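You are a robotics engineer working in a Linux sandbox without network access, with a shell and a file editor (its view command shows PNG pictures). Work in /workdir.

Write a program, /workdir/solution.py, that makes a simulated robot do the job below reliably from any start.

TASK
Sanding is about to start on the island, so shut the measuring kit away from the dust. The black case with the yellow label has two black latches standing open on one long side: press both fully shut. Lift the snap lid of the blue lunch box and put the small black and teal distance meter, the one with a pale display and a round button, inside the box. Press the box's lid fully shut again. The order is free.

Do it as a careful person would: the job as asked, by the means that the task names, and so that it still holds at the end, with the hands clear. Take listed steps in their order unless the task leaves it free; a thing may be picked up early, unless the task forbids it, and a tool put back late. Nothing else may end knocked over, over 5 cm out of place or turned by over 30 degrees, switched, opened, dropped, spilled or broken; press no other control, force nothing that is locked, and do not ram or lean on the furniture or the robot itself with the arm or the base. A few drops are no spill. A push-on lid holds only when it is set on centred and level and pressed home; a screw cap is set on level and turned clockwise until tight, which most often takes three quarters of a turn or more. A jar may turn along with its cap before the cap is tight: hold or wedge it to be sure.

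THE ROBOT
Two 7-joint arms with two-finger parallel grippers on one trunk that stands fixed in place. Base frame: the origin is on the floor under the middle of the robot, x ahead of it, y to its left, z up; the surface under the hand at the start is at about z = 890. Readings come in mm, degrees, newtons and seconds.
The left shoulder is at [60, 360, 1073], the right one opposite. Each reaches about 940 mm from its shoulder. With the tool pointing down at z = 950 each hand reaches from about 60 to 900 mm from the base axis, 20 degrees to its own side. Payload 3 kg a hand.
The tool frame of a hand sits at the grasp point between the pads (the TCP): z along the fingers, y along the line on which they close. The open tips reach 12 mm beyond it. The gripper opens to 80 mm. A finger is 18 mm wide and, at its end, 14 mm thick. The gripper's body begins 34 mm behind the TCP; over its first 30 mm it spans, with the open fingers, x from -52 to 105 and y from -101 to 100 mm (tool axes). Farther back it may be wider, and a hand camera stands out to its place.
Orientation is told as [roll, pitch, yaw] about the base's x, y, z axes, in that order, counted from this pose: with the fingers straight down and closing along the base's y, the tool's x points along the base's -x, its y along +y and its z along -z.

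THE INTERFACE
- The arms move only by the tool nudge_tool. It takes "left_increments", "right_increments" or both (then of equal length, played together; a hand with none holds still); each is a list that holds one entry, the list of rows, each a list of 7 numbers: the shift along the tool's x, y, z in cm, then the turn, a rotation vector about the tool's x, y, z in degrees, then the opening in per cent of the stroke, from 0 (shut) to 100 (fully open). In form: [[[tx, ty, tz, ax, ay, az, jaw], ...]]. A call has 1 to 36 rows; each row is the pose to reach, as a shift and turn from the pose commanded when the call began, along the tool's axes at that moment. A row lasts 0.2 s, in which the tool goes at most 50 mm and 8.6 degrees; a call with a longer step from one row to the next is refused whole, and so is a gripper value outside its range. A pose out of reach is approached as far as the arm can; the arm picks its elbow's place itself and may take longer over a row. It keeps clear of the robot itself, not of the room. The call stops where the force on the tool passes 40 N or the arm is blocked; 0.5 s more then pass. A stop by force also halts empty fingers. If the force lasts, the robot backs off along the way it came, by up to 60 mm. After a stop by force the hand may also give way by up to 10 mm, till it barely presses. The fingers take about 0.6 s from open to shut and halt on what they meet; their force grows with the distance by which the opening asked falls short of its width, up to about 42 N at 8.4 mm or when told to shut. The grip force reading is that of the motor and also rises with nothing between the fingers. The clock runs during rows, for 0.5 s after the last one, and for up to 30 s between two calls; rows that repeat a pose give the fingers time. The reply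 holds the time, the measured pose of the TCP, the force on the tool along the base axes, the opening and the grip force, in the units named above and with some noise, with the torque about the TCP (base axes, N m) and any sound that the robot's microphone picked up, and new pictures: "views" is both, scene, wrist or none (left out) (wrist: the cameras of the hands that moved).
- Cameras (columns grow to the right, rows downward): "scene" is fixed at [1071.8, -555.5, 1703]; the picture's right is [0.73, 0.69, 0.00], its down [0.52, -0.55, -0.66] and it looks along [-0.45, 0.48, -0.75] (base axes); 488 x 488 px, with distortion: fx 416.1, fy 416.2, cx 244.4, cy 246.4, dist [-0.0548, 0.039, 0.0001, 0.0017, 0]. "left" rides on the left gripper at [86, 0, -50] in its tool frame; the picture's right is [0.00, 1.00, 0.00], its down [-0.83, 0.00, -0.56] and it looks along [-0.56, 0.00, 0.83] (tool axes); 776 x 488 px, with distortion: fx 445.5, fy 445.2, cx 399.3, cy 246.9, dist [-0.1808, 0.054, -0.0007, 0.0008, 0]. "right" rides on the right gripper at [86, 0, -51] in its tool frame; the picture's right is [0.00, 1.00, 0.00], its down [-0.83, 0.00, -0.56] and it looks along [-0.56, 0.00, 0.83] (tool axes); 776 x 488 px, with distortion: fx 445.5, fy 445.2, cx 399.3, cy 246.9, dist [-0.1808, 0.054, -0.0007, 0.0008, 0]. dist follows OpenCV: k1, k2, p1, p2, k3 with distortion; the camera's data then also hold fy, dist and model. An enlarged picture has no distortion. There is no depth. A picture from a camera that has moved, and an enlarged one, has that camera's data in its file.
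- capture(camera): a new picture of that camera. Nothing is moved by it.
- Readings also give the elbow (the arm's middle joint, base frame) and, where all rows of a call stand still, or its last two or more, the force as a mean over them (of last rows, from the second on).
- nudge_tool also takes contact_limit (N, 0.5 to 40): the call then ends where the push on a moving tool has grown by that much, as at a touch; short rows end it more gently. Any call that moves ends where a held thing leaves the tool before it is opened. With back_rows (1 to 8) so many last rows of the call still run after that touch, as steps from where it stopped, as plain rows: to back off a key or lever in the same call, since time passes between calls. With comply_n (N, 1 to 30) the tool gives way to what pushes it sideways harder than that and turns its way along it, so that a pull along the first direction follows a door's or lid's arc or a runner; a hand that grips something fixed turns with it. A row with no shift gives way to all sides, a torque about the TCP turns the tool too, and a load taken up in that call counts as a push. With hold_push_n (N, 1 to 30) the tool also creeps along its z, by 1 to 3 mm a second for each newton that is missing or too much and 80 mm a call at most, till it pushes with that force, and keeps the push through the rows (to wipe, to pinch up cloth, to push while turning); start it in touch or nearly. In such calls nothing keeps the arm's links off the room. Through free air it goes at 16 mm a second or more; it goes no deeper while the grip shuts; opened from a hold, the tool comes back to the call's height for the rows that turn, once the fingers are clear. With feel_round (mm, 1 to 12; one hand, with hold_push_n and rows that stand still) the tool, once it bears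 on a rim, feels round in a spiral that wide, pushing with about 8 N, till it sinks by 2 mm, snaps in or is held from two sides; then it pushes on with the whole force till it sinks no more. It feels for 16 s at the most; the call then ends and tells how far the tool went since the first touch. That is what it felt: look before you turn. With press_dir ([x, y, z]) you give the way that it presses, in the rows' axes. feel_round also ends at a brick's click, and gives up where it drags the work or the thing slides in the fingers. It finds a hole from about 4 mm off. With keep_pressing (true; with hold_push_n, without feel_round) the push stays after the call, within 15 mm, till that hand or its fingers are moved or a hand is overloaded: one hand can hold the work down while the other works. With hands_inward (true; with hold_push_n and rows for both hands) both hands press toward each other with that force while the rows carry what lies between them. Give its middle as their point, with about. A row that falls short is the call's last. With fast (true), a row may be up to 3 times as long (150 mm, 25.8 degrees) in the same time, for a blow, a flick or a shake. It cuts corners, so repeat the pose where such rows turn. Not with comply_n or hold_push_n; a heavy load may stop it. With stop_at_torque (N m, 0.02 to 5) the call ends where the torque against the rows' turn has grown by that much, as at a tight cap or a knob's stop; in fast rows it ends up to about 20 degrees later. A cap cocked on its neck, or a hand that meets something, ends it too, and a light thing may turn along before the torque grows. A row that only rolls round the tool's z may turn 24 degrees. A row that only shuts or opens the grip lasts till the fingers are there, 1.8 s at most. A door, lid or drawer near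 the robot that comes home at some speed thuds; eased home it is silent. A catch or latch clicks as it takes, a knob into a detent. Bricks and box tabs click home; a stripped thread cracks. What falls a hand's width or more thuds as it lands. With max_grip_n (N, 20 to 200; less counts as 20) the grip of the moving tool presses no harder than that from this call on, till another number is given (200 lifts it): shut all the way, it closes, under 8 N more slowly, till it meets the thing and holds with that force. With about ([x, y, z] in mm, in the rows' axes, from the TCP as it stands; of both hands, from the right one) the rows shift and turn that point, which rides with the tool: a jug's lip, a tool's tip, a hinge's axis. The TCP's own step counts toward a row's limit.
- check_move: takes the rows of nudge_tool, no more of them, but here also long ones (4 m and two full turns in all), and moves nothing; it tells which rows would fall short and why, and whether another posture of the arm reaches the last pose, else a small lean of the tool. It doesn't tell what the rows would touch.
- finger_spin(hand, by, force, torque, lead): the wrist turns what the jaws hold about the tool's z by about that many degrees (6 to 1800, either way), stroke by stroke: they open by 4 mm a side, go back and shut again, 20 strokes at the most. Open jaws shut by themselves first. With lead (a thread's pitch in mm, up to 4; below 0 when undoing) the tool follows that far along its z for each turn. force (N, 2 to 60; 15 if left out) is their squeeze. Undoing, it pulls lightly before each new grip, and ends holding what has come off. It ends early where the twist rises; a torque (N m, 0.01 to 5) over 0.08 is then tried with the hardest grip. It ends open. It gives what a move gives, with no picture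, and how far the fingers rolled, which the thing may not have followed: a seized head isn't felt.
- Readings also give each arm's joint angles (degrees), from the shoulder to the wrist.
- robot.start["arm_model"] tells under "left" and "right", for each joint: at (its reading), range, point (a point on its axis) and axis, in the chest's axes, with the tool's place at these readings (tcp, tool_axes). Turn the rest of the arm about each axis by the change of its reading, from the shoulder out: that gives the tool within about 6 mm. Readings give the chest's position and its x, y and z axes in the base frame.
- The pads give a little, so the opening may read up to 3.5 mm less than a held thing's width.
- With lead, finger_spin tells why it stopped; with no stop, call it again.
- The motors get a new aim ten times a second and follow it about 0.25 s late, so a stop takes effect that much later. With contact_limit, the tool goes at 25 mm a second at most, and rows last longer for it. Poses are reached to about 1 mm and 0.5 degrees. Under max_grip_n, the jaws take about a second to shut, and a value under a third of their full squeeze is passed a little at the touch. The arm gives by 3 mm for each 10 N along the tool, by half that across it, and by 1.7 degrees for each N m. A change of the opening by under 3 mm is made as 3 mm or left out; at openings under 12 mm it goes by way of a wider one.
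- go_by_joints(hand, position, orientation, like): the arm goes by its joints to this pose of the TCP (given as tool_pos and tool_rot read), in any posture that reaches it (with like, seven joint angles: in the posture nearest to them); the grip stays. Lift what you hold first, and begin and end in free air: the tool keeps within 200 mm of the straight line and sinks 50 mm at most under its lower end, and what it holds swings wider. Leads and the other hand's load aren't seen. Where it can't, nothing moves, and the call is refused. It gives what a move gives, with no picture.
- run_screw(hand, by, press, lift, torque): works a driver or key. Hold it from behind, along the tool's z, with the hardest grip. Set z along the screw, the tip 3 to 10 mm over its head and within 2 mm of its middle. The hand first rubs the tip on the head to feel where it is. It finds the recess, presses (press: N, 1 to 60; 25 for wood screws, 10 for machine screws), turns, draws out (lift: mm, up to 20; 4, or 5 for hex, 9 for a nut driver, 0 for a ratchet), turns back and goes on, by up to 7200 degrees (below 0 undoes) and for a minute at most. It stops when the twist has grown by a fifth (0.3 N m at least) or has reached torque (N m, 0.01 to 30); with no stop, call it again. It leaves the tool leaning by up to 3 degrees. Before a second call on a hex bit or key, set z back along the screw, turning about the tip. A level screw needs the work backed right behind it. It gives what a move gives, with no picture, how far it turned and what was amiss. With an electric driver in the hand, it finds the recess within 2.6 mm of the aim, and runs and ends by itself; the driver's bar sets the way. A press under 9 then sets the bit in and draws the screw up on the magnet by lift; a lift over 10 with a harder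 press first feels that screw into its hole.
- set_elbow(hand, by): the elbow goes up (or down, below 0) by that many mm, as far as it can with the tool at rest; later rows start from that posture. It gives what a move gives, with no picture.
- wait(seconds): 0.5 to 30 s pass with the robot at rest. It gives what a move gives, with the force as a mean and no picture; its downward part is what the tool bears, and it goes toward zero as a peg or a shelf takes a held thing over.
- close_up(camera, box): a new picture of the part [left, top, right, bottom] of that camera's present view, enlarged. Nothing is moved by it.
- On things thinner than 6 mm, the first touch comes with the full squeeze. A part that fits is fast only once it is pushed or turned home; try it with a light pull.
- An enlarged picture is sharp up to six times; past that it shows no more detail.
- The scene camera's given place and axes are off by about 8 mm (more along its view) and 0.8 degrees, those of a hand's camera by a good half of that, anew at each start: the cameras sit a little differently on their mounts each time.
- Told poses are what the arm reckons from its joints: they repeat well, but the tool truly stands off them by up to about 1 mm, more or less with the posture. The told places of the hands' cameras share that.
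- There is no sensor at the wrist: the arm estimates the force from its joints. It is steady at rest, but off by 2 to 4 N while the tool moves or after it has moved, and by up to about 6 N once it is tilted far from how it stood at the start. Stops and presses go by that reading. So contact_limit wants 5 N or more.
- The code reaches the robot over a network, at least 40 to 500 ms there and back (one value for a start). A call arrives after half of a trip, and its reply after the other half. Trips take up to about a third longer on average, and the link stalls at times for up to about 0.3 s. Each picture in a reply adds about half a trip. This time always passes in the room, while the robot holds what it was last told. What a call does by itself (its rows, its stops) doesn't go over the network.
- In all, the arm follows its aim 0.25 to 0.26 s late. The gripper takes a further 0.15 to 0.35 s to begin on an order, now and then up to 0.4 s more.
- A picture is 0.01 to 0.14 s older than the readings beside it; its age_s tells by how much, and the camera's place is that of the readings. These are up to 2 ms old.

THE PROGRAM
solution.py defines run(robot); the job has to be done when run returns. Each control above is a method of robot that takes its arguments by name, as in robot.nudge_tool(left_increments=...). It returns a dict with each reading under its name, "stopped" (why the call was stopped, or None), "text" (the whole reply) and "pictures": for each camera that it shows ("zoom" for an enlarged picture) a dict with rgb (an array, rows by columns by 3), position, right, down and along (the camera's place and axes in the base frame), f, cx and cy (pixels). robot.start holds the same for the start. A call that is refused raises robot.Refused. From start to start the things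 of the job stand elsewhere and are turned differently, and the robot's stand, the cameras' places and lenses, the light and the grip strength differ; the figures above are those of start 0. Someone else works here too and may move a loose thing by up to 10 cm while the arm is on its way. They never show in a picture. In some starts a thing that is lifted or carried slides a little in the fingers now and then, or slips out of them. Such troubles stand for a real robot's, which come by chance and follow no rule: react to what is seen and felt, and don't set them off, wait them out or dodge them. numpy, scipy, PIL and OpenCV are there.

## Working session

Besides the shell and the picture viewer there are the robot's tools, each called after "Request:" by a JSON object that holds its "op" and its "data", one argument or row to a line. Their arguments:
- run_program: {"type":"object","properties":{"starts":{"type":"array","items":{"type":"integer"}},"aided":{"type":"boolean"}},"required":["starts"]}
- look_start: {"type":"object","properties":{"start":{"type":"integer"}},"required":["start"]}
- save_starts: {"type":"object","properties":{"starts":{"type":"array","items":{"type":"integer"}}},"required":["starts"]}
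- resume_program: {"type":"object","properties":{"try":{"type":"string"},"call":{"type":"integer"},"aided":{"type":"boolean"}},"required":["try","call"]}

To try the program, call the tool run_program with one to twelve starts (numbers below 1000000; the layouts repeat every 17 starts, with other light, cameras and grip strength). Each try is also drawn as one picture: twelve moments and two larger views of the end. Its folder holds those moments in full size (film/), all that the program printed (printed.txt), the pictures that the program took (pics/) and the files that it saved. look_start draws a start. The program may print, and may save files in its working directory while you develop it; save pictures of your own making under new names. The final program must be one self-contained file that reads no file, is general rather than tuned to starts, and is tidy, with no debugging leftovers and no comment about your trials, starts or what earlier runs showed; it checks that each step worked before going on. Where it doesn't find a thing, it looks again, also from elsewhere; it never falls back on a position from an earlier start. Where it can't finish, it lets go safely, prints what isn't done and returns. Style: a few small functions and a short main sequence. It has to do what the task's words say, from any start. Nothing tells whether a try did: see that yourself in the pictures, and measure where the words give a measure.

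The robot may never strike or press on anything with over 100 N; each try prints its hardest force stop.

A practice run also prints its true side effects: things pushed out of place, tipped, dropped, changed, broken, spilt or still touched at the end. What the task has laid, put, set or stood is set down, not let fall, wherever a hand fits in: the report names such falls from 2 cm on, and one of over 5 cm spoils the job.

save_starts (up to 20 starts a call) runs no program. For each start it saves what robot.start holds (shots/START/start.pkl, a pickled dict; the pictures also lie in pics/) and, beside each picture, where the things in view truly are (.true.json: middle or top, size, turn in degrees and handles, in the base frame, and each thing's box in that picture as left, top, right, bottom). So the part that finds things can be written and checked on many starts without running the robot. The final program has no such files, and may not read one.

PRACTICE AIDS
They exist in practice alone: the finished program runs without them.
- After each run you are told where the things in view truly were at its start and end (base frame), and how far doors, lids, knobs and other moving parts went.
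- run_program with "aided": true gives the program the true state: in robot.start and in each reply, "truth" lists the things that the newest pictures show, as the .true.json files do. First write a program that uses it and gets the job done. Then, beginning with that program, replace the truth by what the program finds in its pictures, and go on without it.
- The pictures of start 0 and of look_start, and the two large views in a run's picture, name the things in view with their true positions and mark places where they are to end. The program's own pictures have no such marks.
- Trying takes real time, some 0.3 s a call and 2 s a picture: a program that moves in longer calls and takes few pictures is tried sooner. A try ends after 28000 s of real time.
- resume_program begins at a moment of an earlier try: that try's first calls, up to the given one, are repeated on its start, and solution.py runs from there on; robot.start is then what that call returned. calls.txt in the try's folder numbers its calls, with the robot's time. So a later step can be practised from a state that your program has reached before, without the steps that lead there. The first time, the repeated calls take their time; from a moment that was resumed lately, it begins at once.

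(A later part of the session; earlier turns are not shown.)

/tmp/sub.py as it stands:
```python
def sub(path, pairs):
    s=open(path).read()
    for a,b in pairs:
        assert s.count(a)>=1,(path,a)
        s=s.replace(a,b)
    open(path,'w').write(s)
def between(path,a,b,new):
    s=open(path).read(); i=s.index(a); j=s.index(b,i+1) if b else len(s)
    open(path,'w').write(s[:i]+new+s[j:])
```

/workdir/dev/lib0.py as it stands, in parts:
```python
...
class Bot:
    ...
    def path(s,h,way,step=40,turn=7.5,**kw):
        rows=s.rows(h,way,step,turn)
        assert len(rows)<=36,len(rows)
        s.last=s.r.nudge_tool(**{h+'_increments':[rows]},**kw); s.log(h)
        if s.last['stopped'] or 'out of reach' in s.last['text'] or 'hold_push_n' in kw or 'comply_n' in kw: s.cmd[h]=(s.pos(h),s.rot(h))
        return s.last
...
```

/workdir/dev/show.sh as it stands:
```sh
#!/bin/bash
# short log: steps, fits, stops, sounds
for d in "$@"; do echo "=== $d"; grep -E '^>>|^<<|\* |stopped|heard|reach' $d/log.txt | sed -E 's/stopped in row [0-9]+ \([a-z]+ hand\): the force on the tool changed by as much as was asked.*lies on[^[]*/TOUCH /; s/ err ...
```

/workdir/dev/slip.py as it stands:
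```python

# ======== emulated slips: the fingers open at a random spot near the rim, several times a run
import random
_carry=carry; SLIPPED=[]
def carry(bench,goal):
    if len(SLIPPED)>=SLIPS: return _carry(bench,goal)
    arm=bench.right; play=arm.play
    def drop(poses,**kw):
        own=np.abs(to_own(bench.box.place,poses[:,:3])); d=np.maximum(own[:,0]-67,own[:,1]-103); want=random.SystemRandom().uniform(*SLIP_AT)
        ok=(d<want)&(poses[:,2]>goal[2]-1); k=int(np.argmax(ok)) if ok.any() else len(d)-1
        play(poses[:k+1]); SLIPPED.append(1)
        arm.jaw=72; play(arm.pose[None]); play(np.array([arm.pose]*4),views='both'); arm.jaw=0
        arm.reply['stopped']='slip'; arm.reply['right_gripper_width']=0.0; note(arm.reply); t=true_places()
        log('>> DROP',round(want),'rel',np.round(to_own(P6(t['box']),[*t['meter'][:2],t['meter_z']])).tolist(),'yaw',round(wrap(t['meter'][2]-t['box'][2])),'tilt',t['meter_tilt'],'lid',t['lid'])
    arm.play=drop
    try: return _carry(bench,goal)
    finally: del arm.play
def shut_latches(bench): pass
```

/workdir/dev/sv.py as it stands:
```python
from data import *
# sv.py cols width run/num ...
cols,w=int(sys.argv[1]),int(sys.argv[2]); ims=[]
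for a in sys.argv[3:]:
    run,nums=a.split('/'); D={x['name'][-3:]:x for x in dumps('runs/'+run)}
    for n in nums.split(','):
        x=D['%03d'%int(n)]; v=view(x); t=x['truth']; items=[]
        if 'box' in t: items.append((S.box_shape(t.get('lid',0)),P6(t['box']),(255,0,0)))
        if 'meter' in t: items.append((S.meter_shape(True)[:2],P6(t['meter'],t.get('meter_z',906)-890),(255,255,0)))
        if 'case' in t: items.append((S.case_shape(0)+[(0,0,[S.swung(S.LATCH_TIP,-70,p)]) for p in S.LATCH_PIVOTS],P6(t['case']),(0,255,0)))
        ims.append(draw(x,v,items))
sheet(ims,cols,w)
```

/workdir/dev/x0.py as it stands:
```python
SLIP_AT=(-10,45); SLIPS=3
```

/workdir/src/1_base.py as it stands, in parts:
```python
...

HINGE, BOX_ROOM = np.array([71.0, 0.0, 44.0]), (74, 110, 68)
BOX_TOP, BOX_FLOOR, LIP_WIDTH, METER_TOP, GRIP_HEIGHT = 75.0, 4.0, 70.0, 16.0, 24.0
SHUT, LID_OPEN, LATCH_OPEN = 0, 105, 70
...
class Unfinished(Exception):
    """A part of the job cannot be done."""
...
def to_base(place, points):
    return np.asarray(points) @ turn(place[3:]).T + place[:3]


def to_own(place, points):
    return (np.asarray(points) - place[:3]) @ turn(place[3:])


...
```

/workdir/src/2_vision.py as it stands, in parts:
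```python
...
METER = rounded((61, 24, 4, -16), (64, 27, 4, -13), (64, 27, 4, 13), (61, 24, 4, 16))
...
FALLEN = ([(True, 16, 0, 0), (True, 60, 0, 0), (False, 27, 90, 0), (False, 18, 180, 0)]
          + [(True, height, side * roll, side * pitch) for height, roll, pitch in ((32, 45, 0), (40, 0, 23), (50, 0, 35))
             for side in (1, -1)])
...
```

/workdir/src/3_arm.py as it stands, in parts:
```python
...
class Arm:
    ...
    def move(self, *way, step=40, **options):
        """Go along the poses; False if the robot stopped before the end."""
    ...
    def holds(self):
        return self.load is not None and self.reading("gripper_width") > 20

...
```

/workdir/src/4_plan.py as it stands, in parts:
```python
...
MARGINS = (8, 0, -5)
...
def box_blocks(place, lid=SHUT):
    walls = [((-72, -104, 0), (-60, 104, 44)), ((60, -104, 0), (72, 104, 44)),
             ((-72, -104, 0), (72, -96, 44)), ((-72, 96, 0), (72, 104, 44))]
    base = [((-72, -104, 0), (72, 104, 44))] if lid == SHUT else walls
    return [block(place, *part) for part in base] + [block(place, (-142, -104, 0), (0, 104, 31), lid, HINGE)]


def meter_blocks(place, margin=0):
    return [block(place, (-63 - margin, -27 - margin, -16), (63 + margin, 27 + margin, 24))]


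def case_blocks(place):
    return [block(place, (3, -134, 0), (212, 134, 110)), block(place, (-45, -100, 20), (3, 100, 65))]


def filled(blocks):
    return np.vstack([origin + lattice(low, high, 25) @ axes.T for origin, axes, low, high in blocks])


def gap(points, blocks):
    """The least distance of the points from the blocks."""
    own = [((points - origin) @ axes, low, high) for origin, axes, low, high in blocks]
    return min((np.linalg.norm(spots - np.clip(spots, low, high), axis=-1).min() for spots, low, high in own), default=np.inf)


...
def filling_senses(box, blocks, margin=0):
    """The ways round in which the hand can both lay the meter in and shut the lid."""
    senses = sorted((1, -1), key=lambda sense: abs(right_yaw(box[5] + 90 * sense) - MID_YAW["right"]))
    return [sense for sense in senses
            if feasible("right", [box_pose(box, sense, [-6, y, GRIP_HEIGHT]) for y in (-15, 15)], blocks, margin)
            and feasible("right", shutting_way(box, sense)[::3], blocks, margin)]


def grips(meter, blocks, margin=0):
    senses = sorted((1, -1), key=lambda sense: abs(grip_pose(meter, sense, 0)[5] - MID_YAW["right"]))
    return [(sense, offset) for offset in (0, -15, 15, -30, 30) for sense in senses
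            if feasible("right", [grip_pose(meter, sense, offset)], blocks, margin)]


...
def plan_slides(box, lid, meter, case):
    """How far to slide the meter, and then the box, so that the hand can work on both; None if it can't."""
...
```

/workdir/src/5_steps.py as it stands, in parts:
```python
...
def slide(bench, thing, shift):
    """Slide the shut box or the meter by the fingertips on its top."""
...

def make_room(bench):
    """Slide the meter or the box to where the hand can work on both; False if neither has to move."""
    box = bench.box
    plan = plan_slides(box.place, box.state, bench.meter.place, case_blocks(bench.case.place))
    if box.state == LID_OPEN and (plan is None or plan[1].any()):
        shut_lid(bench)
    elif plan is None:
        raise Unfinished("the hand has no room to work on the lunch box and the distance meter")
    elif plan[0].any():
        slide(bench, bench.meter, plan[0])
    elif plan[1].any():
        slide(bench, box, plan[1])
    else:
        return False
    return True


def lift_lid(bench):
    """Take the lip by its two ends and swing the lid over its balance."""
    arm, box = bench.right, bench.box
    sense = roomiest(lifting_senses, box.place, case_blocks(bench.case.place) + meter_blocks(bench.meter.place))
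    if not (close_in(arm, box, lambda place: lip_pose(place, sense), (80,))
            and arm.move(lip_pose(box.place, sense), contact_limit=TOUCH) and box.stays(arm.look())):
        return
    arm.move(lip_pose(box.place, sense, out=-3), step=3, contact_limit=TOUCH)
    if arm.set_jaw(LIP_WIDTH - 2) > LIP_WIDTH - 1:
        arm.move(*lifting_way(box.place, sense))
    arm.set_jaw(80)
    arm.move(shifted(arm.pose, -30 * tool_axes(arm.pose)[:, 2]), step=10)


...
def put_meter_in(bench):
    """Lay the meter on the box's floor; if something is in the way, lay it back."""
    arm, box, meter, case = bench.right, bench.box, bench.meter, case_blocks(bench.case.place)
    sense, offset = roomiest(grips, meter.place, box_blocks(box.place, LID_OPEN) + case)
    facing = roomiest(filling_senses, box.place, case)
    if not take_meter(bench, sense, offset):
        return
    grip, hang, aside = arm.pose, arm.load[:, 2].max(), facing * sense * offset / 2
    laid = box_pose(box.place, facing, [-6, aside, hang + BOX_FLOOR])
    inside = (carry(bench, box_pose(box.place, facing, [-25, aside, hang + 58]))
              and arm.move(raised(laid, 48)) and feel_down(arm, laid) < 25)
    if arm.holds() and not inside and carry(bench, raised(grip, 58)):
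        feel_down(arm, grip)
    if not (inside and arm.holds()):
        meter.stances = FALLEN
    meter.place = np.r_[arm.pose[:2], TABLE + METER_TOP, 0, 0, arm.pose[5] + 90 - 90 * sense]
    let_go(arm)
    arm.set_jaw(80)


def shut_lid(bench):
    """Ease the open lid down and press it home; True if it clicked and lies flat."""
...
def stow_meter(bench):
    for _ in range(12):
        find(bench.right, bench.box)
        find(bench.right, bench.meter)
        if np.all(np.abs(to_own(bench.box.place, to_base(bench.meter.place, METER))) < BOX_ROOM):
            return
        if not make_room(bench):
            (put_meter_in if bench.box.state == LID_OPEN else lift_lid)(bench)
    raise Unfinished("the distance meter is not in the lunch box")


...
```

```bash
cd /workdir && for s in 0 7 12; do W=230 dev/show.sh runs/025_start$s | sed -n '/put_meter_in/,$p' | head -48; done
```

```text
>> put_meter_in []
   * confirm v10 meter True [685.2, -104.0, 906.0, 0.0, 0.0, 65.5] True ERR [0.1, -0.2, -0.5] [(23.4, 0.5, '16/0/0')]
   * confirm v11 meter True [685.2, -104.3, 906.0, 0.0, 0.0, 66.1] True ERR [-0.2, -0.2, 0.1] [(26.0, 0.54, '16/0/0')]
>> DROP 2 rel [-47.0, 94.0, 59.0] yaw 79 tilt 0 lid 105.0
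   * spot v12 box True [774.1, -324.0, 890.0, 0.0, 0.0, 1.6] 105 ERR [2.2, 0.9, -0.3] [(35.4, 0.68, 105), (35.3, 0.68, 105), (19.4, 0.43, 0), (16.7, 0.4, 0)]
   * spot v13 meter True [723.0, -233.8, 950.0, 0.0, 0.0, 80.2] True ERR [-0.6, -1.1, -0.8] [(20.5, 0.41, '60/0/0'), (20.5, 0.41, '60/0/0'), (20.5, 0.41, '60/0/0'), (12.4, 0.25, '40/0/23')]
>> shut_lid []
   * confirm v14 box True [770.7, -326.1, 890.0, 0.0, 0.0, 2.2] 105 ERR [-1.4, -1.1, 0.2] [(28.0, 0.82, 105)]
   * spot v15 box True [779.3, -323.5, 890.0, 0.0, 0.0, 3.4] 0 ERR [8.3, 1.2, 1.4] [(24.1, 0.59, 0), (24.0, 0.58, 0), (17.8, 0.34, 105), (17.8, 0.34, 105)]
t 125.3 r n 2 aim [734.3, -326.2, 997.0, 0.0, 0.0, 93.4] F [-0.6, 2.2, 3.7] w 0.0 32.7 {'contact_limit': 10} stopped in row 2 (right hand): the force on the tool changed by as much as was asked; the commanded pose now l 
<< shut_lid False
   * spot v16 box True [779.0, -323.4, 890.0, 0.0, 0.0, 182.4] 0 ERR [8.0, 1.3, -179.6] [(23.8, 0.63, 0), (23.7, 0.63, 0), (18.7, 0.29, 105), (18.7, 0.29, 105)]
   * spot v17 meter True [702.2, -351.5, 922.0, -45.0, 0.0, 91.8] True ERR [-120.0, -0.0, 10.8] [(20.5, 0.31, '32/-45/0'), (20.4, 0.31, '32/-45/0'), (19.0, 0.28, '32/45/0'), (18.6, 0.29, '50/0/-35')]
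   * spot v18 meter True [695.3, -344.3, 950.0, 0.0, 0.0, 271.6] True ERR [-113.9, 7.9, -169.4] [(17.1, 0.33, '60/0/0'), (17.0, 0.33, '60/0/0'), (15.4, 0.28, '40/0/-23'), (15.4, 0.28, '40/0/-23')]
>> put_meter_in []
   * confirm v10 meter True [562.3, -179.0, 906.0, 0.0, 0.0, 59.6] True ERR [-0.7, -0.8, -0.4] [(22.4, 0.47, '16/0/0')]
   * confirm v11 meter True [562.9, -177.3, 906.0, 0.0, 0.0, 59.0] True ERR [1.0, -0.4, -1.0] [(27.1, 0.56, '16/0/0')]
>> DROP 23 rel [-14.0, 164.0, 16.0] yaw -1 tilt 0 lid 105.0
   * spot v12 box True [766.3, -287.9, 890.0, 0.0, 0.0, 51.9] 105 ERR [0.2, -0.2, -0.1] [(39.1, 0.78, 105), (38.7, 0.78, 105), (18.1, 0.4, 0), (17.0, 0.42, 0)]
   * spot v13 meter True [626.6, -200.0, 906.0, 0.0, 0.0, 50.8] True ERR [-2.4, -0.2, -0.2] [(17.7, 0.34, '16/0/0'), (17.6, 0.34, '16/0/0'), (17.6, 0.34, '16/0/0'), (14.1, 0.25, '32/-45/0')]
   * spot v14 meter True [629.6, -200.6, 906.0, 0.0, 0.0, 49.8] True ERR [-1.0, -2.9, -1.2] [(16.1, 0.32, '16/0/0'), (16.0, 0.32, '16/0/0'), (16.0, 0.31, '16/0/0'), (15.8, 0.32, '16/0/0')]
>> slide ['meter', [-15.0, 15.0, 0.0]]
   * confirm v15 meter False [629.6, -200.6, 906.0, 0.0, 0.0, 49.8] True ERR [-1.0, -2.9, -1.2] [(11.7, 0.27, '16/0/0')]
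<< close_in False
   * spot v16 box True [766.6, -288.1, 890.0, 0.0, 0.0, 52.0] 105 ERR [0.3, -0.5, 0.1] [(39.2, 0.78, 105), (39.0, 0.78, 105), (18.2, 0.4, 0), (17.1, 0.42, 0)]
   * spot v17 meter True [629.0, -201.4, 906.0, 0.0, 0.0, 51.0] True ERR [-2.0, -2.9, 0.0] [(16.2, 0.32, '16/0/0'), (16.2, 0.32, '16/0/0'), (16.2, 0.32, '16/0/0'), (16.2, 0.32, '16/0/0')]
>> slide ['meter', [-15.0, 15.0, 0.0]]
   * confirm v18 meter False [629.0, -201.4, 906.0, 0.0, 0.0, 51.0] True ERR [-2.0, -2.9, 0.0] [(12.0, 0.27, '16/0/0')]
<< close_in False
   * spot v19 box True [767.0, -288.1, 890.0, 0.0, 0.0, 52.2] 105 ERR [0.5, -0.9, 0.2] [(39.3, 0.79, 105), (39.2, 0.79, 105), (18.3, 0.41, 0), (17.3, 0.43, 0)]
   * spot v20 meter True [629.9, -200.8, 906.0, 0.0, 0.0, 51.2] True ERR [-1.0, -3.2, 0.2] [(16.2, 0.32, '16/0/0'), (16.1, 0.31, '16/0/0'), (16.1, 0.32, '16/0/0'), (15.8, 0.32, '16/0/0')]
>> slide ['meter', [-15.0, 15.0, 0.0]]
   * confirm v21 meter True [622.1, -197.5, 906.0, 0.0, 0.0, 47.7] True ERR [-3.3, 4.9, -3.3] [(9.1, 0.2, '16/0/0')]
t 152.5 r n 9 aim [612.9, -209.9, 926.7, 0.0, -25.0, 15.6] F [-0.2, 1.5, 1.4] w 0.0 22.3 {'contact_limit': 6} stopped in row 7 (right hand): the force on the tool changed by as much as was asked; the commanded pose now l 
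   * spot v22 box True [766.8, -288.2, 890.0, 0.0, 0.0, 52.0] 105 ERR [0.3, -0.7, 0.1] [(39.6, 0.8, 105), (39.2, 0.79, 105), (18.2, 0.4, 0), (17.6, 0.44, 0)]
   * spot v23 meter True [614.2, -184.3, 906.0, 0.0, 0.0, 45.6] True ERR [-0.8, -1.0, -1.4] [(19.7, 0.38, '16/0/0'), (19.7, 0.37, '16/0/0'), (19.6, 0.37, '16/0/0'), (19.5, 0.37, '16/0/0')]
>> put_meter_in []
   * confirm v24 meter True [613.9, -183.8, 906.0, 0.0, 0.0, 46.1] True ERR [-0.6, -0.5, -0.9] [(21.6, 0.45, '16/0/0')]
   * confirm v25 meter True [615.1, -181.5, 906.0, 0.0, 0.0, 46.8] True ERR [1.9, 0.2, -0.2] [(25.9, 0.53, '16/0/0')]
>> DROP 6 rel [-19.0, 105.0, 59.0] yaw -36 tilt 0 lid 105.0
   * spot v26 box True [766.2, -287.6, 890.0, 0.0, 0.0, 52.2] 105 ERR [-0.4, -0.5, -0.8] [(32.6, 0.65, 105), (32.4, 0.65, 105), (12.3, 0.29, 0), (11.0, 0.29, 0)]
   * spot v27 meter True [671.6, -239.9, 950.0, 0.0, 0.0, 16.8] True ERR [0.4, -1.1, -0.2] [(17.7, 0.36, '60/0/0'), (17.7, 0.36, '60/0/0'), (12.0, 0.29, '27/90/0'), (11.9, 0.25, '40/0/23')]
>> put_meter_in []
   * confirm v28 meter True [671.7, -238.3, 950.0, 0.0, 0.0, 19.2] True ERR [0.9, 0.5, 2.2] [(17.9, 0.4, '60/0/0')]
   * confirm v29 meter True [672.5, -238.9, 950.0, 0.0, 0.0, 17.1] True ERR [1.4, -0.3, 0.1] [(23.1, 0.5, '60/0/0')]
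>> DROP 0 rel [-29.0, 146.0, 42.0] yaw -61 tilt 24 lid 105.0
   * spot v30 box True [767.7, -288.5, 890.0, 0.0, 0.0, 52.6] 105 ERR [0.0, -0.9, -0.3] [(36.0, 0.72, 105), (35.9, 0.72, 105), (16.2, 0.36, 0), (14.1, 0.35, 0)]
   * spot v31 meter True [627.1, -203.9, 930.0, 0.0, -23.0, 342.3] True ERR [0.1, 0.1, -3.7] [(22.1, 0.48, '40/0/-23'), (22.1, 0.47, '40/0/-23'), (21.3, 0.4, '16/0/0'), (21.2, 0.39, '16/0/0')]
   * spot v32 meter True [629.0, -203.5, 930.0, 0.0, -23.0, 344.4] True ERR [1.8, 1.0, -1.6] [(23.2, 0.47, '40/0/-23'), (23.1, 0.47, '40/0/-23'), (23.1, 0.47, '40/0/-23'), (23.0, 0.47, '40/0/-23')]
>> put_meter_in []
   * confirm v33 meter True [626.4, -201.7, 930.0, 0.0, -23.0, 345.3] True ERR [-1.2, 2.1, -0.7] [(15.7, 0.42, '40/0/-23')]
   * confirm v34 meter True [630.6, -203.2, 930.0, 0.0, -23.0, 345.3] True ERR [3.3, 1.6, -0.7] [(15.6, 0.35, '40/0/-23')]
t 267.2 r n 10 aim [764.1, -293.3, 908.0, 0.0, 0.0, -37.3] F [0.1, -0.5, 0.4] w 56.2 26.1 {'contact_limit': 6} stopped in row 6 (right hand): the force on the tool changed by as much as was asked; the commanded pose now l 
   * spot v35 box True [768.0, -288.7, 890.0, 0.0, 0.0, 52.8] 105 ERR [0.0, -1.2, -0.2] [(39.5, 0.8, 105), (39.4, 0.8, 105), (17.9, 0.45, 0), (17.9, 0.45, 0)]
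   * spot v36 meter True [751.5, -299.9, 950.0, 0.0, 0.0, -37.5] True ERR [-3.2, -12.8, 1.5] [(20.7, 0.4, '60/0/0'), (20.5, 0.4, '60/0/0'), (20.4, 0.4, '60/0/0'), (16.2, 0.32, '40/0/23')]
>> put_meter_in []
   * confirm v37 meter True [753.0, -288.7, 950.0, 0.0, 0.0, -35.0] True ERR [-9.1, -3.1, 4.0] [(15.7, 0.31, '60/0/0')]
   * confirm v38 meter False [753.0, -288.7, 950.0, 0.0, 0.0, -35.0] True ERR [-9.1, -3.1, 4.0] [(7.4, 0.15, '60/0/0')]
<< close_in False
   * spot v39 box True [767.6, -288.5, 890.0, 0.0, 0.0, 52.6] 105 ERR [-0.1, -0.8, -0.3] [(39.7, 0.8, 105), (39.6, 0.8, 105), (17.9, 0.44, 0), (17.8, 0.44, 0)]
   * spot v40 meter True [749.8, -298.6, 950.0, 0.0, 0.0, 323.9] True ERR [-5.3, -12.8, 2.9] [(20.7, 0.4, '60/0/0'), (20.6, 0.4, '60/0/0'), (20.6, 0.4, '60/0/0'), (15.8, 0.32, '40/0/23')]
>> put_meter_in []
>> put_meter_in []
   * confirm v10 meter True [561.0, -74.8, 906.0, 0.0, 0.0, 263.5] True ERR [0.7, 1.1, -0.5] [(22.2, 0.47, '16/0/0')]
   * confirm v11 meter False [561.0, -74.8, 906.0, 0.0, 0.0, 263.5] True ERR [-68.0, -33.8, -2.5] [(3.8, 0.09, '16/0/0')]
<< close_in False
   * spot v12 box True [757.0, -287.7, 890.0, 0.0, 0.0, 307.0] 105 ERR [2.0, -0.2, 0.0] [(42.0, 0.81, 105), (41.9, 0.81, 105), (17.8, 0.43, 0), (17.8, 0.43, 0)]
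   * spot v13 meter True [589.6, -144.9, 906.0, 0.0, 0.0, 266.1] True ERR [-0.0, -0.4, 0.1] [(24.2, 0.43, '16/0/0'), (24.0, 0.42, '16/0/0'), (19.5, 0.32, '16/0/0')]
   * spot v14 meter True [589.2, -145.7, 906.0, 0.0, 0.0, 264.6] True ERR [0.7, -0.7, -1.4] [(23.8, 0.46, '16/0/0'), (23.7, 0.46, '16/0/0'), (23.7, 0.46, '16/0/0')]
>> put_meter_in []
   * confirm v15 meter True [590.7, -146.6, 906.0, 0.0, 0.0, 265.4] True ERR [1.5, 0.8, -0.6] [(22.8, 0.5, '16/0/0')]
   * confirm v16 meter True [590.9, -146.6, 906.0, 0.0, 0.0, 266.3] True ERR [1.5, 1.0, 0.2] [(21.1, 0.44, '16/0/0')]
>> DROP 7 rel [-14.0, -4.0, 31.0] yaw -88 tilt 90 lid 105.0
   * spot v17 box True [757.2, -287.9, 890.0, 0.0, 0.0, 307.0] 105 ERR [2.2, -0.2, 0.0] [(41.9, 0.81, 105), (41.9, 0.81, 105), (18.0, 0.43, 0), (17.7, 0.43, 0)]
   * spot v18 meter True [726.1, -249.1, 922.0, -45.0, 0.0, 39.3] True ERR [-3.6, -33.0, -179.7] [(18.4, 0.37, '32/-45/0'), (17.9, 0.34, '16/0/0'), (17.4, 0.34, '16/0/0'), (17.2, 0.3, '32/45/0')]
>> shut_lid []
   * confirm v19 box True [757.3, -285.3, 890.0, 0.0, 0.0, 306.8] 105 ERR [0.2, 1.4, -0.2] [(29.8, 0.85, 105)]
t 137.8 r n 13 aim [718.2, -233.0, 987.5, -35.0, 0.0, 36.8] F [3.1, -2.1, 1.5] w 79.8 0.1   ['heard: click']
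   * spot v20 box True [756.2, -287.6, 890.0, 0.0, 0.0, 306.2] 0 ERR [1.3, -0.8, -0.9] [(38.9, 0.93, 0), (38.8, 0.93, 0), (14.7, 0.28, 105), (13.2, 0.24, 105)]
t 152.1 r n 15 aim [729.6, -251.2, 967.0, 0.0, 0.0, 36.1] F [1.2, -0.9, 2.1] w 0.0 30.8 {'contact_limit': 15} stopped in row 15 (right hand): the force on the tool changed by as much as was asked; the commanded pose now  
<< shut_lid True
   * spot v21 box True [755.9, -287.4, 890.0, 0.0, 0.0, 306.3] 0 ERR [1.0, -0.9, -0.7] [(38.6, 0.93, 0), (38.4, 0.92, 0), (14.6, 0.28, 105), (13.0, 0.24, 105)]
   * spot v22 meter True [677.7, -258.2, 922.0, 45.0, 0.0, 34.7] True ERR [40.5, -56.9, 175.6] [(12.5, 0.26, '32/45/0'), (11.0, 0.25, '32/-45/0'), (10.9, 0.26, '18/180/0'), (10.2, 0.26, '27/90/0')]
   * spot v23 meter True [666.3, -264.1, 922.0, 45.0, 0.0, 35.3] True ERR [53.0, -59.6, 176.2] [(12.2, 0.25, '32/45/0'), (11.4, 0.2, '32/-45/0'), (10.3, 0.2, '18/180/0'), (8.7, 0.2, '27/90/0')]
```

```bash
cd /workdir/dev && python sv.py 2 800 025_start12/18 025_start7/36,15 025_start0/13
```

```text
(no output)
```

View /workdir/dev/m.png

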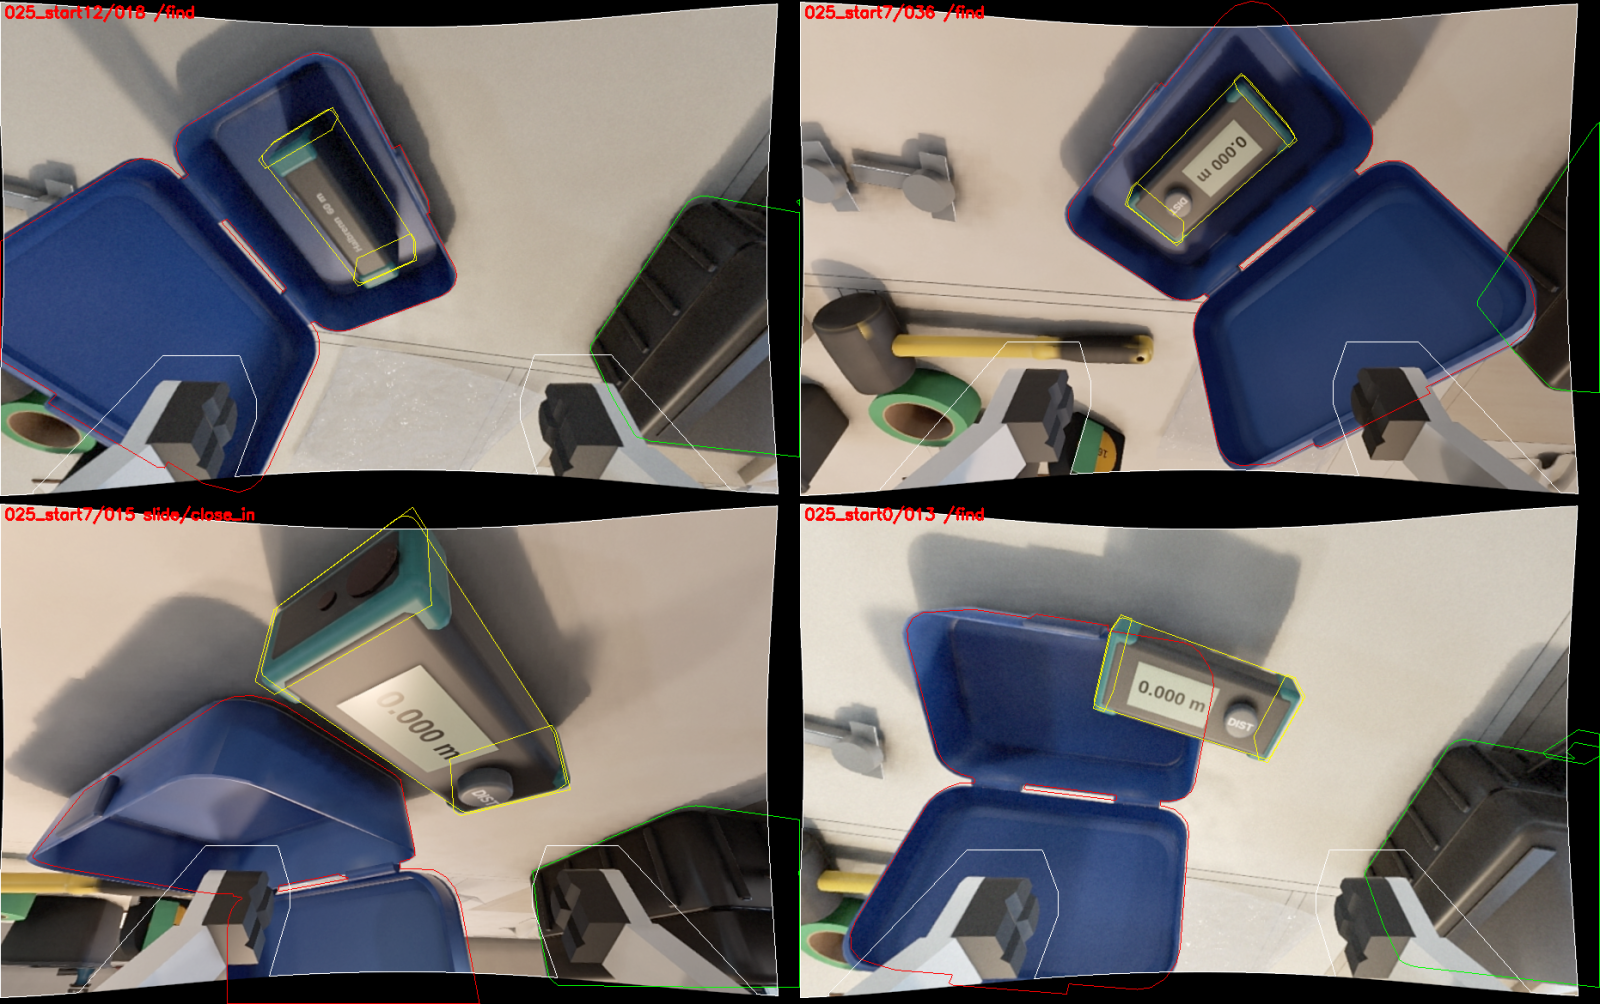

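```bash
cd /workdir && cat > /tmp/ed4.py <<'EOF'
import sys; sys.path.insert(0,'/tmp')
from sub import *
F='src/5_steps.py'
sub(F,[('''    if not (inside and arm.holds()):
        meter.stances = FALLEN
''','''    meter.stances = FALLEN[:1] if inside and arm.holds() else FALLEN
'''),
('np.all(np.abs(to_own(bench.box.place, to_base(bench.meter.place, METER))) < BOX_ROOM)','np.all(np.abs(to_own(bench.box.place, to_base(bench.meter.place, METER))[:, :2]) < RIM)')])
sub('src/1_base.py',[('HINGE, BOX_ROOM = np.array([71.0, 0.0, 44.0]), (74, 110, 68)','HINGE, RIM = np.array([71.0, 0.0, 44.0]), (76, 112)')])
between(F,'def make_room(','def lift_lid(','''def make_room(bench):
    """Slide the meter or the box to where the hand can work on both; False if neither has to move."""
    box, meter, case = bench.box, bench.meter, case_blocks(bench.case.place)
    if (box.state == LID_OPEN and filling_senses(box.place, case, MARGINS[-1])
            and grips(meter.place, box_blocks(box.place, LID_OPEN) + case, MARGINS[-1])):
        return False
    plan = plan_slides(box.place, box.state, meter.place, case)
    lid_is_free = gap(filled(meter_blocks(meter.place)), box_blocks(box.place)) > 0
    if box.state == LID_OPEN and lid_is_free and (plan is None or plan[1].any()):
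        shut_lid(bench)
    elif plan is not None and plan[0].any():
        slide(bench, meter, plan[0])
    elif plan is None or box.state == LID_OPEN:
        raise Unfinished("the hand has no room to work on the lunch box and the distance meter")
    elif plan[1].any():
        slide(bench, box, plan[1])
    else:
        return False
    return True


''')
EOF
python /tmp/ed4.py && dev/build.sh dev/overlay.py dev/x0.py dev/slip.py
```

```text
991 solution.py
```

Request:
{"op": "run_program", "data": {
  "starts": [0,3,7,9,12],
  "aided": true
}}

```text
start 0: the program ran to its end; ended at 262 s after 109 calls; force stops 0; side effects: none; picture: runs/026_start0/film.png
truly, at the start (base frame, mm): laser case left latch middle [723.0, 221.0, 942.0], turned to 70.0 degrees (shut 0.0, open 70.0); laser case right latch middle [723.0, 59.0, 942.0], turned to 70.0 degrees (shut 0.0, open 70.0); lunch box lid middle [770.0, -325.0, 957.0], turned to -0.0 degrees (shut 0.0, open 105.0); distance meter middle [685.0, -104.0, 906.0], turned 66.0 degrees; lunch box middle [773.0, -325.0, 911.0], turned -88.0 degrees; laser case lid middle [850.0, 140.0, 986.0], turned to -0.0 degrees (shut 0.0, open 105.0); laser case middle [836.0, 140.0, 922.0], turned -90.0 degrees
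truly, at the end (base frame, mm): laser case left latch middle [723.0, 221.0, 942.0], turned to 70.0 degrees (shut 0.0, open 70.0); laser case right latch middle [723.0, 59.0, 942.0], turned to 70.0 degrees (shut 0.0, open 70.0); lunch box lid middle [769.0, -326.0, 957.0], turned to -0.0 degrees (shut 0.0, open 105.0); distance meter middle [767.0, -320.0, 910.0], turned 92.0 degrees; lunch box middle [771.0, -326.0, 911.0], turned -88.0 degrees; distance meter measure button middle [765.0, -290.0, 930.0], slid to -0.0 (shut 0.0, open 4.0)
truly, parts that move: laser case left latch turns from 0 (shut) to 70 (open) degrees: 70 at the start, 70 to 70 on the way, 70 at the end; laser case right latch turns from 0 (shut) to 70 (open) degrees: 70 at the start, 70 to 70 on the way, 70 at the end; lunch box lid turns from 0 (shut) to 105 (open) degrees: -0 at the start, -0 to 105 on the way, -0 at the end; laser case lid turns from 0 (shut) to 105 (open) degrees: -0 at the start, -0 to -0 on the way, -0 at the end; distance meter measure button slides from 0 (shut) to 4 (open) mm: -0 at the start, -0 to -0 on the way, -0 at the end; third gable blank hole mark slides from 0 (shut) to 9 (open) mm: 0 at the start, 0 to 0 on the way, 0 at the end; first island cupboard left door turns from 0 (shut) to 88 (open) degrees: 0 at the start, 0 to 0 on the way, 0 at the end

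start 3: the program ran to its end; ended at 339 s after 111 calls; force stops 0; side effects: distance meter was dropped, not set down; distance meter was let fall 5 cm into its place; picture: runs/026_start3/film.png
truly, at the start (base frame, mm): laser case left latch middle [673.0, 221.0, 942.0], turned to 70.0 degrees (shut 0.0, open 70.0); laser case right latch middle [673.0, 59.0, 942.0], turned to 70.0 degrees (shut 0.0, open 70.0); lunch box lid middle [776.0, -341.0, 957.0], turned to -0.0 degrees (shut 0.0, open 105.0); distance meter middle [592.0, -226.0, 906.0], turned 165.0 degrees; lunch box middle [779.0, -341.0, 911.0], turned -97.0 degrees; laser case lid middle [800.0, 140.0, 986.0], turned to -0.0 degrees (shut 0.0, open 105.0); distance meter measure button middle [563.0, -218.0, 926.0], slid to -0.0 (shut 0.0, open 4.0); laser case middle [786.0, 140.0, 922.0], turned -90.0 degrees
truly, at the end (base frame, mm): laser case left latch middle [673.0, 221.0, 942.0], turned to 70.0 degrees (shut 0.0, open 70.0); laser case right latch middle [673.0, 59.0, 942.0], turned to 70.0 degrees (shut 0.0, open 70.0); lunch box lid middle [889.0, -356.0, 1000.0], turned to 105.0 degrees (shut 0.0, open 105.0); distance meter middle [662.0, -268.0, 906.0], turned -104.0 degrees; lunch box middle [778.0, -342.0, 911.0], turned -97.0 degrees; distance meter measure button middle [655.0, -298.0, 926.0], slid to -0.0 (shut 0.0, open 4.0)
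truly, parts that move: laser case left latch turns from 0 (shut) to 70 (open) degrees: 70 at the start, 70 to 70 on the way, 70 at the end; laser case right latch turns from 0 (shut) to 70 (open) degrees: 70 at the start, 70 to 70 on the way, 70 at the end; lunch box lid turns from 0 (shut) to 105 (open) degrees: -0 at the start, -0 to 105 on the way, 105 at the end; laser case lid turns from 0 (shut) to 105 (open) degrees: -0 at the start, -0 to -0 on the way, -0 at the end; distance meter measure button slides from 0 (shut) to 4 (open) mm: -0 at the start, -0 to -0 on the way, -0 at the end; third gable blank hole mark slides from 0 (shut) to 9 (open) mm: 0 at the start, 0 to 0 on the way, 0 at the end; first island cupboard left door turns from 0 (shut) to 88 (open) degrees: 0 at the start, 0 to 0 on the way, 0 at the end
Not done (pack box): the distance meter is not in the lunch box

start 7: the program ran to its end; ended at 309 s after 120 calls; force stops 0; side effects: none; picture: runs/026_start7/film.png
truly, at the start (base frame, mm): laser case left latch middle [673.0, 221.0, 942.0], turned to 70.0 degrees (shut 0.0, open 70.0); laser case right latch middle [673.0, 59.0, 942.0], turned to 70.0 degrees (shut 0.0, open 70.0); lunch box lid middle [763.0, -289.0, 957.0], turned to -0.0 degrees (shut 0.0, open 105.0); distance meter middle [562.0, -178.0, 906.0], turned 60.0 degrees; lunch box middle [765.0, -287.0, 911.0], turned -37.0 degrees; distance meter measure button middle [577.0, -152.0, 926.0], slid to -0.0 (shut 0.0, open 4.0); laser case lid middle [800.0, 140.0, 986.0], turned to -0.0 degrees (shut 0.0, open 105.0)
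truly, at the end (base frame, mm): laser case left latch middle [673.0, 221.0, 942.0], turned to 70.0 degrees (shut 0.0, open 70.0); laser case right latch middle [673.0, 59.0, 942.0], turned to 70.0 degrees (shut 0.0, open 70.0); lunch box lid middle [832.0, -199.0, 1000.0], turned to 105.0 degrees (shut 0.0, open 105.0); distance meter middle [725.0, -273.0, 930.0], turned -25.0 degrees; lunch box middle [765.0, -288.0, 911.0], turned -37.0 degrees; distance meter measure button middle [757.0, -288.0, 939.0], slid to -0.0 (shut 0.0, open 4.0)
truly, parts that move: laser case left latch turns from 0 (shut) to 70 (open) degrees: 70 at the start, 70 to 70 on the way, 70 at the end; laser case right latch turns from 0 (shut) to 70 (open) degrees: 70 at the start, 70 to 70 on the way, 70 at the end; lunch box lid turns from 0 (shut) to 105 (open) degrees: -0 at the start, -0 to 105 on the way, 105 at the end; distance meter measure button slides from 0 (shut) to 4 (open) mm: -0 at the start, -0 to -0 on the way, -0 at the end; laser case lid turns from 0 (shut) to 105 (open) degrees: -0 at the start, -0 to -0 on the way, -0 at the end; third gable blank hole mark slides from 0 (shut) to 9 (open) mm: 0 at the start, 0 to 0 on the way, 0 at the end; yellow tape measure hook slides from 0 (shut) to 75 (open) mm: -0 at the start, -0 to -0 on the way, -0 at the end; first island cupboard left door turns from 0 (shut) to 88 (open) degrees: 0 at the start, 0 to 0 on the way, 0 at the end
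Not done (pack box): the distance meter is not in the lunch box

start 9: the program ran to its end; ended at 284 s after 108 calls; force stops 0; side effects: none; picture: runs/026_start9/film.png
truly, at the start (base frame, mm): laser case left latch middle [673.0, 221.0, 942.0], turned to 70.0 degrees (shut 0.0, open 70.0); laser case right latch middle [673.0, 59.0, 942.0], turned to 70.0 degrees (shut 0.0, open 70.0); lunch box lid middle [785.0, -268.0, 957.0], turned to -0.0 degrees (shut 0.0, open 105.0); distance meter middle [547.0, 106.0, 906.0], turned -13.0 degrees; lunch box middle [788.0, -267.0, 911.0], turned -80.0 degrees; distance meter measure button middle [576.0, 99.0, 926.0], slid to -0.0 (shut 0.0, open 4.0); laser case lid middle [800.0, 140.0, 986.0], turned to -0.0 degrees (shut 0.0, open 105.0); laser case middle [786.0, 140.0, 922.0], turned -90.0 degrees
truly, at the end (base frame, mm): laser case left latch middle [673.0, 221.0, 942.0], turned to 70.0 degrees (shut 0.0, open 70.0); laser case right latch middle [673.0, 59.0, 942.0], turned to 70.0 degrees (shut 0.0, open 70.0); lunch box lid middle [782.0, -267.0, 957.0], turned to -0.0 degrees (shut 0.0, open 105.0); distance meter middle [777.0, -263.0, 910.0], turned 101.0 degrees; lunch box middle [785.0, -266.0, 911.0], turned -81.0 degrees
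truly, parts that move: laser case left latch turns from 0 (shut) to 70 (open) degrees: 70 at the start, 70 to 70 on the way, 70 at the end; laser case right latch turns from 0 (shut) to 70 (open) degrees: 70 at the start, 70 to 70 on the way, 70 at the end; lunch box lid turns from 0 (shut) to 105 (open) degrees: -0 at the start, -0 to 105 on the way, -0 at the end; distance meter measure button slides from 0 (shut) to 4 (open) mm: -0 at the start, -0 to -0 on the way, -0 at the end; laser case lid turns from 0 (shut) to 105 (open) degrees: -0 at the start, -0 to -0 on the way, -0 at the end; third gable blank hole mark slides from 0 (shut) to 9 (open) mm: 0 at the start, 0 to 0 on the way, 0 at the end; first island cupboard left door turns from 0 (shut) to 88 (open) degrees: 0 at the start, 0 to 0 on the way, 0 at the end

start 12: the program ran to its end; ended at 377 s after 142 calls; force stops 0; side effects: distance meter was let fall 5 cm into its place; picture: runs/026_start12/film.png
truly, at the start (base frame, mm): laser case left latch middle [673.0, 221.0, 942.0], turned to 70.0 degrees (shut 0.0, open 70.0); laser case right latch middle [673.0, 59.0, 942.0], turned to 70.0 degrees (shut 0.0, open 70.0); lunch box lid middle [754.0, -284.0, 957.0], turned to -0.0 degrees (shut 0.0, open 105.0); distance meter middle [560.0, -74.0, 906.0], turned -96.0 degrees; lunch box middle [756.0, -286.0, 911.0], turned -142.0 degrees; laser case lid middle [800.0, 140.0, 986.0], turned to -0.0 degrees (shut 0.0, open 105.0); laser case middle [786.0, 140.0, 922.0], turned -90.0 degrees; distance meter measure button middle [557.0, -104.0, 926.0], slid to -0.0 (shut 0.0, open 4.0)
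truly, at the end (base frame, mm): laser case left latch middle [673.0, 221.0, 942.0], turned to 70.0 degrees (shut 0.0, open 70.0); laser case right latch middle [673.0, 59.0, 942.0], turned to 70.0 degrees (shut 0.0, open 70.0); lunch box lid middle [821.0, -419.0, 1000.0], turned to 105.0 degrees (shut 0.0, open 105.0); distance meter middle [746.0, -223.0, 917.0], turned -148.0 degrees; lunch box middle [765.0, -322.0, 911.0], turned -150.0 degrees; distance meter measure button middle [710.0, -222.0, 917.0], slid to -0.0 (shut 0.0, open 4.0)
truly, parts that move: laser case left latch turns from 0 (shut) to 70 (open) degrees: 70 at the start, 70 to 70 on the way, 70 at the end; laser case right latch turns from 0 (shut) to 70 (open) degrees: 70 at the start, 70 to 70 on the way, 70 at the end; lunch box lid turns from 0 (shut) to 105 (open) degrees: -0 at the start, -0 to 105 on the way, 105 at the end; laser case lid turns from 0 (shut) to 105 (open) degrees: -0 at the start, -0 to -0 on the way, -0 at the end; distance meter measure button slides from 0 (shut) to 4 (open) mm: -0 at the start, -0 to -0 on the way, -0 at the end; third gable blank hole mark slides from 0 (shut) to 9 (open) mm: 0 at the start, 0 to 0 on the way, 0 at the end; yellow tape measure hook slides from 0 (shut) to 75 (open) mm: -0 at the start, -0 to -0 on the way, -0 at the end; first island cupboard left door turns from 0 (shut) to 88 (open) degrees: 0 at the start, 0 to 0 on the way, 0 at the end
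Not done (pack box): the distance meter is not in the lunch box
```

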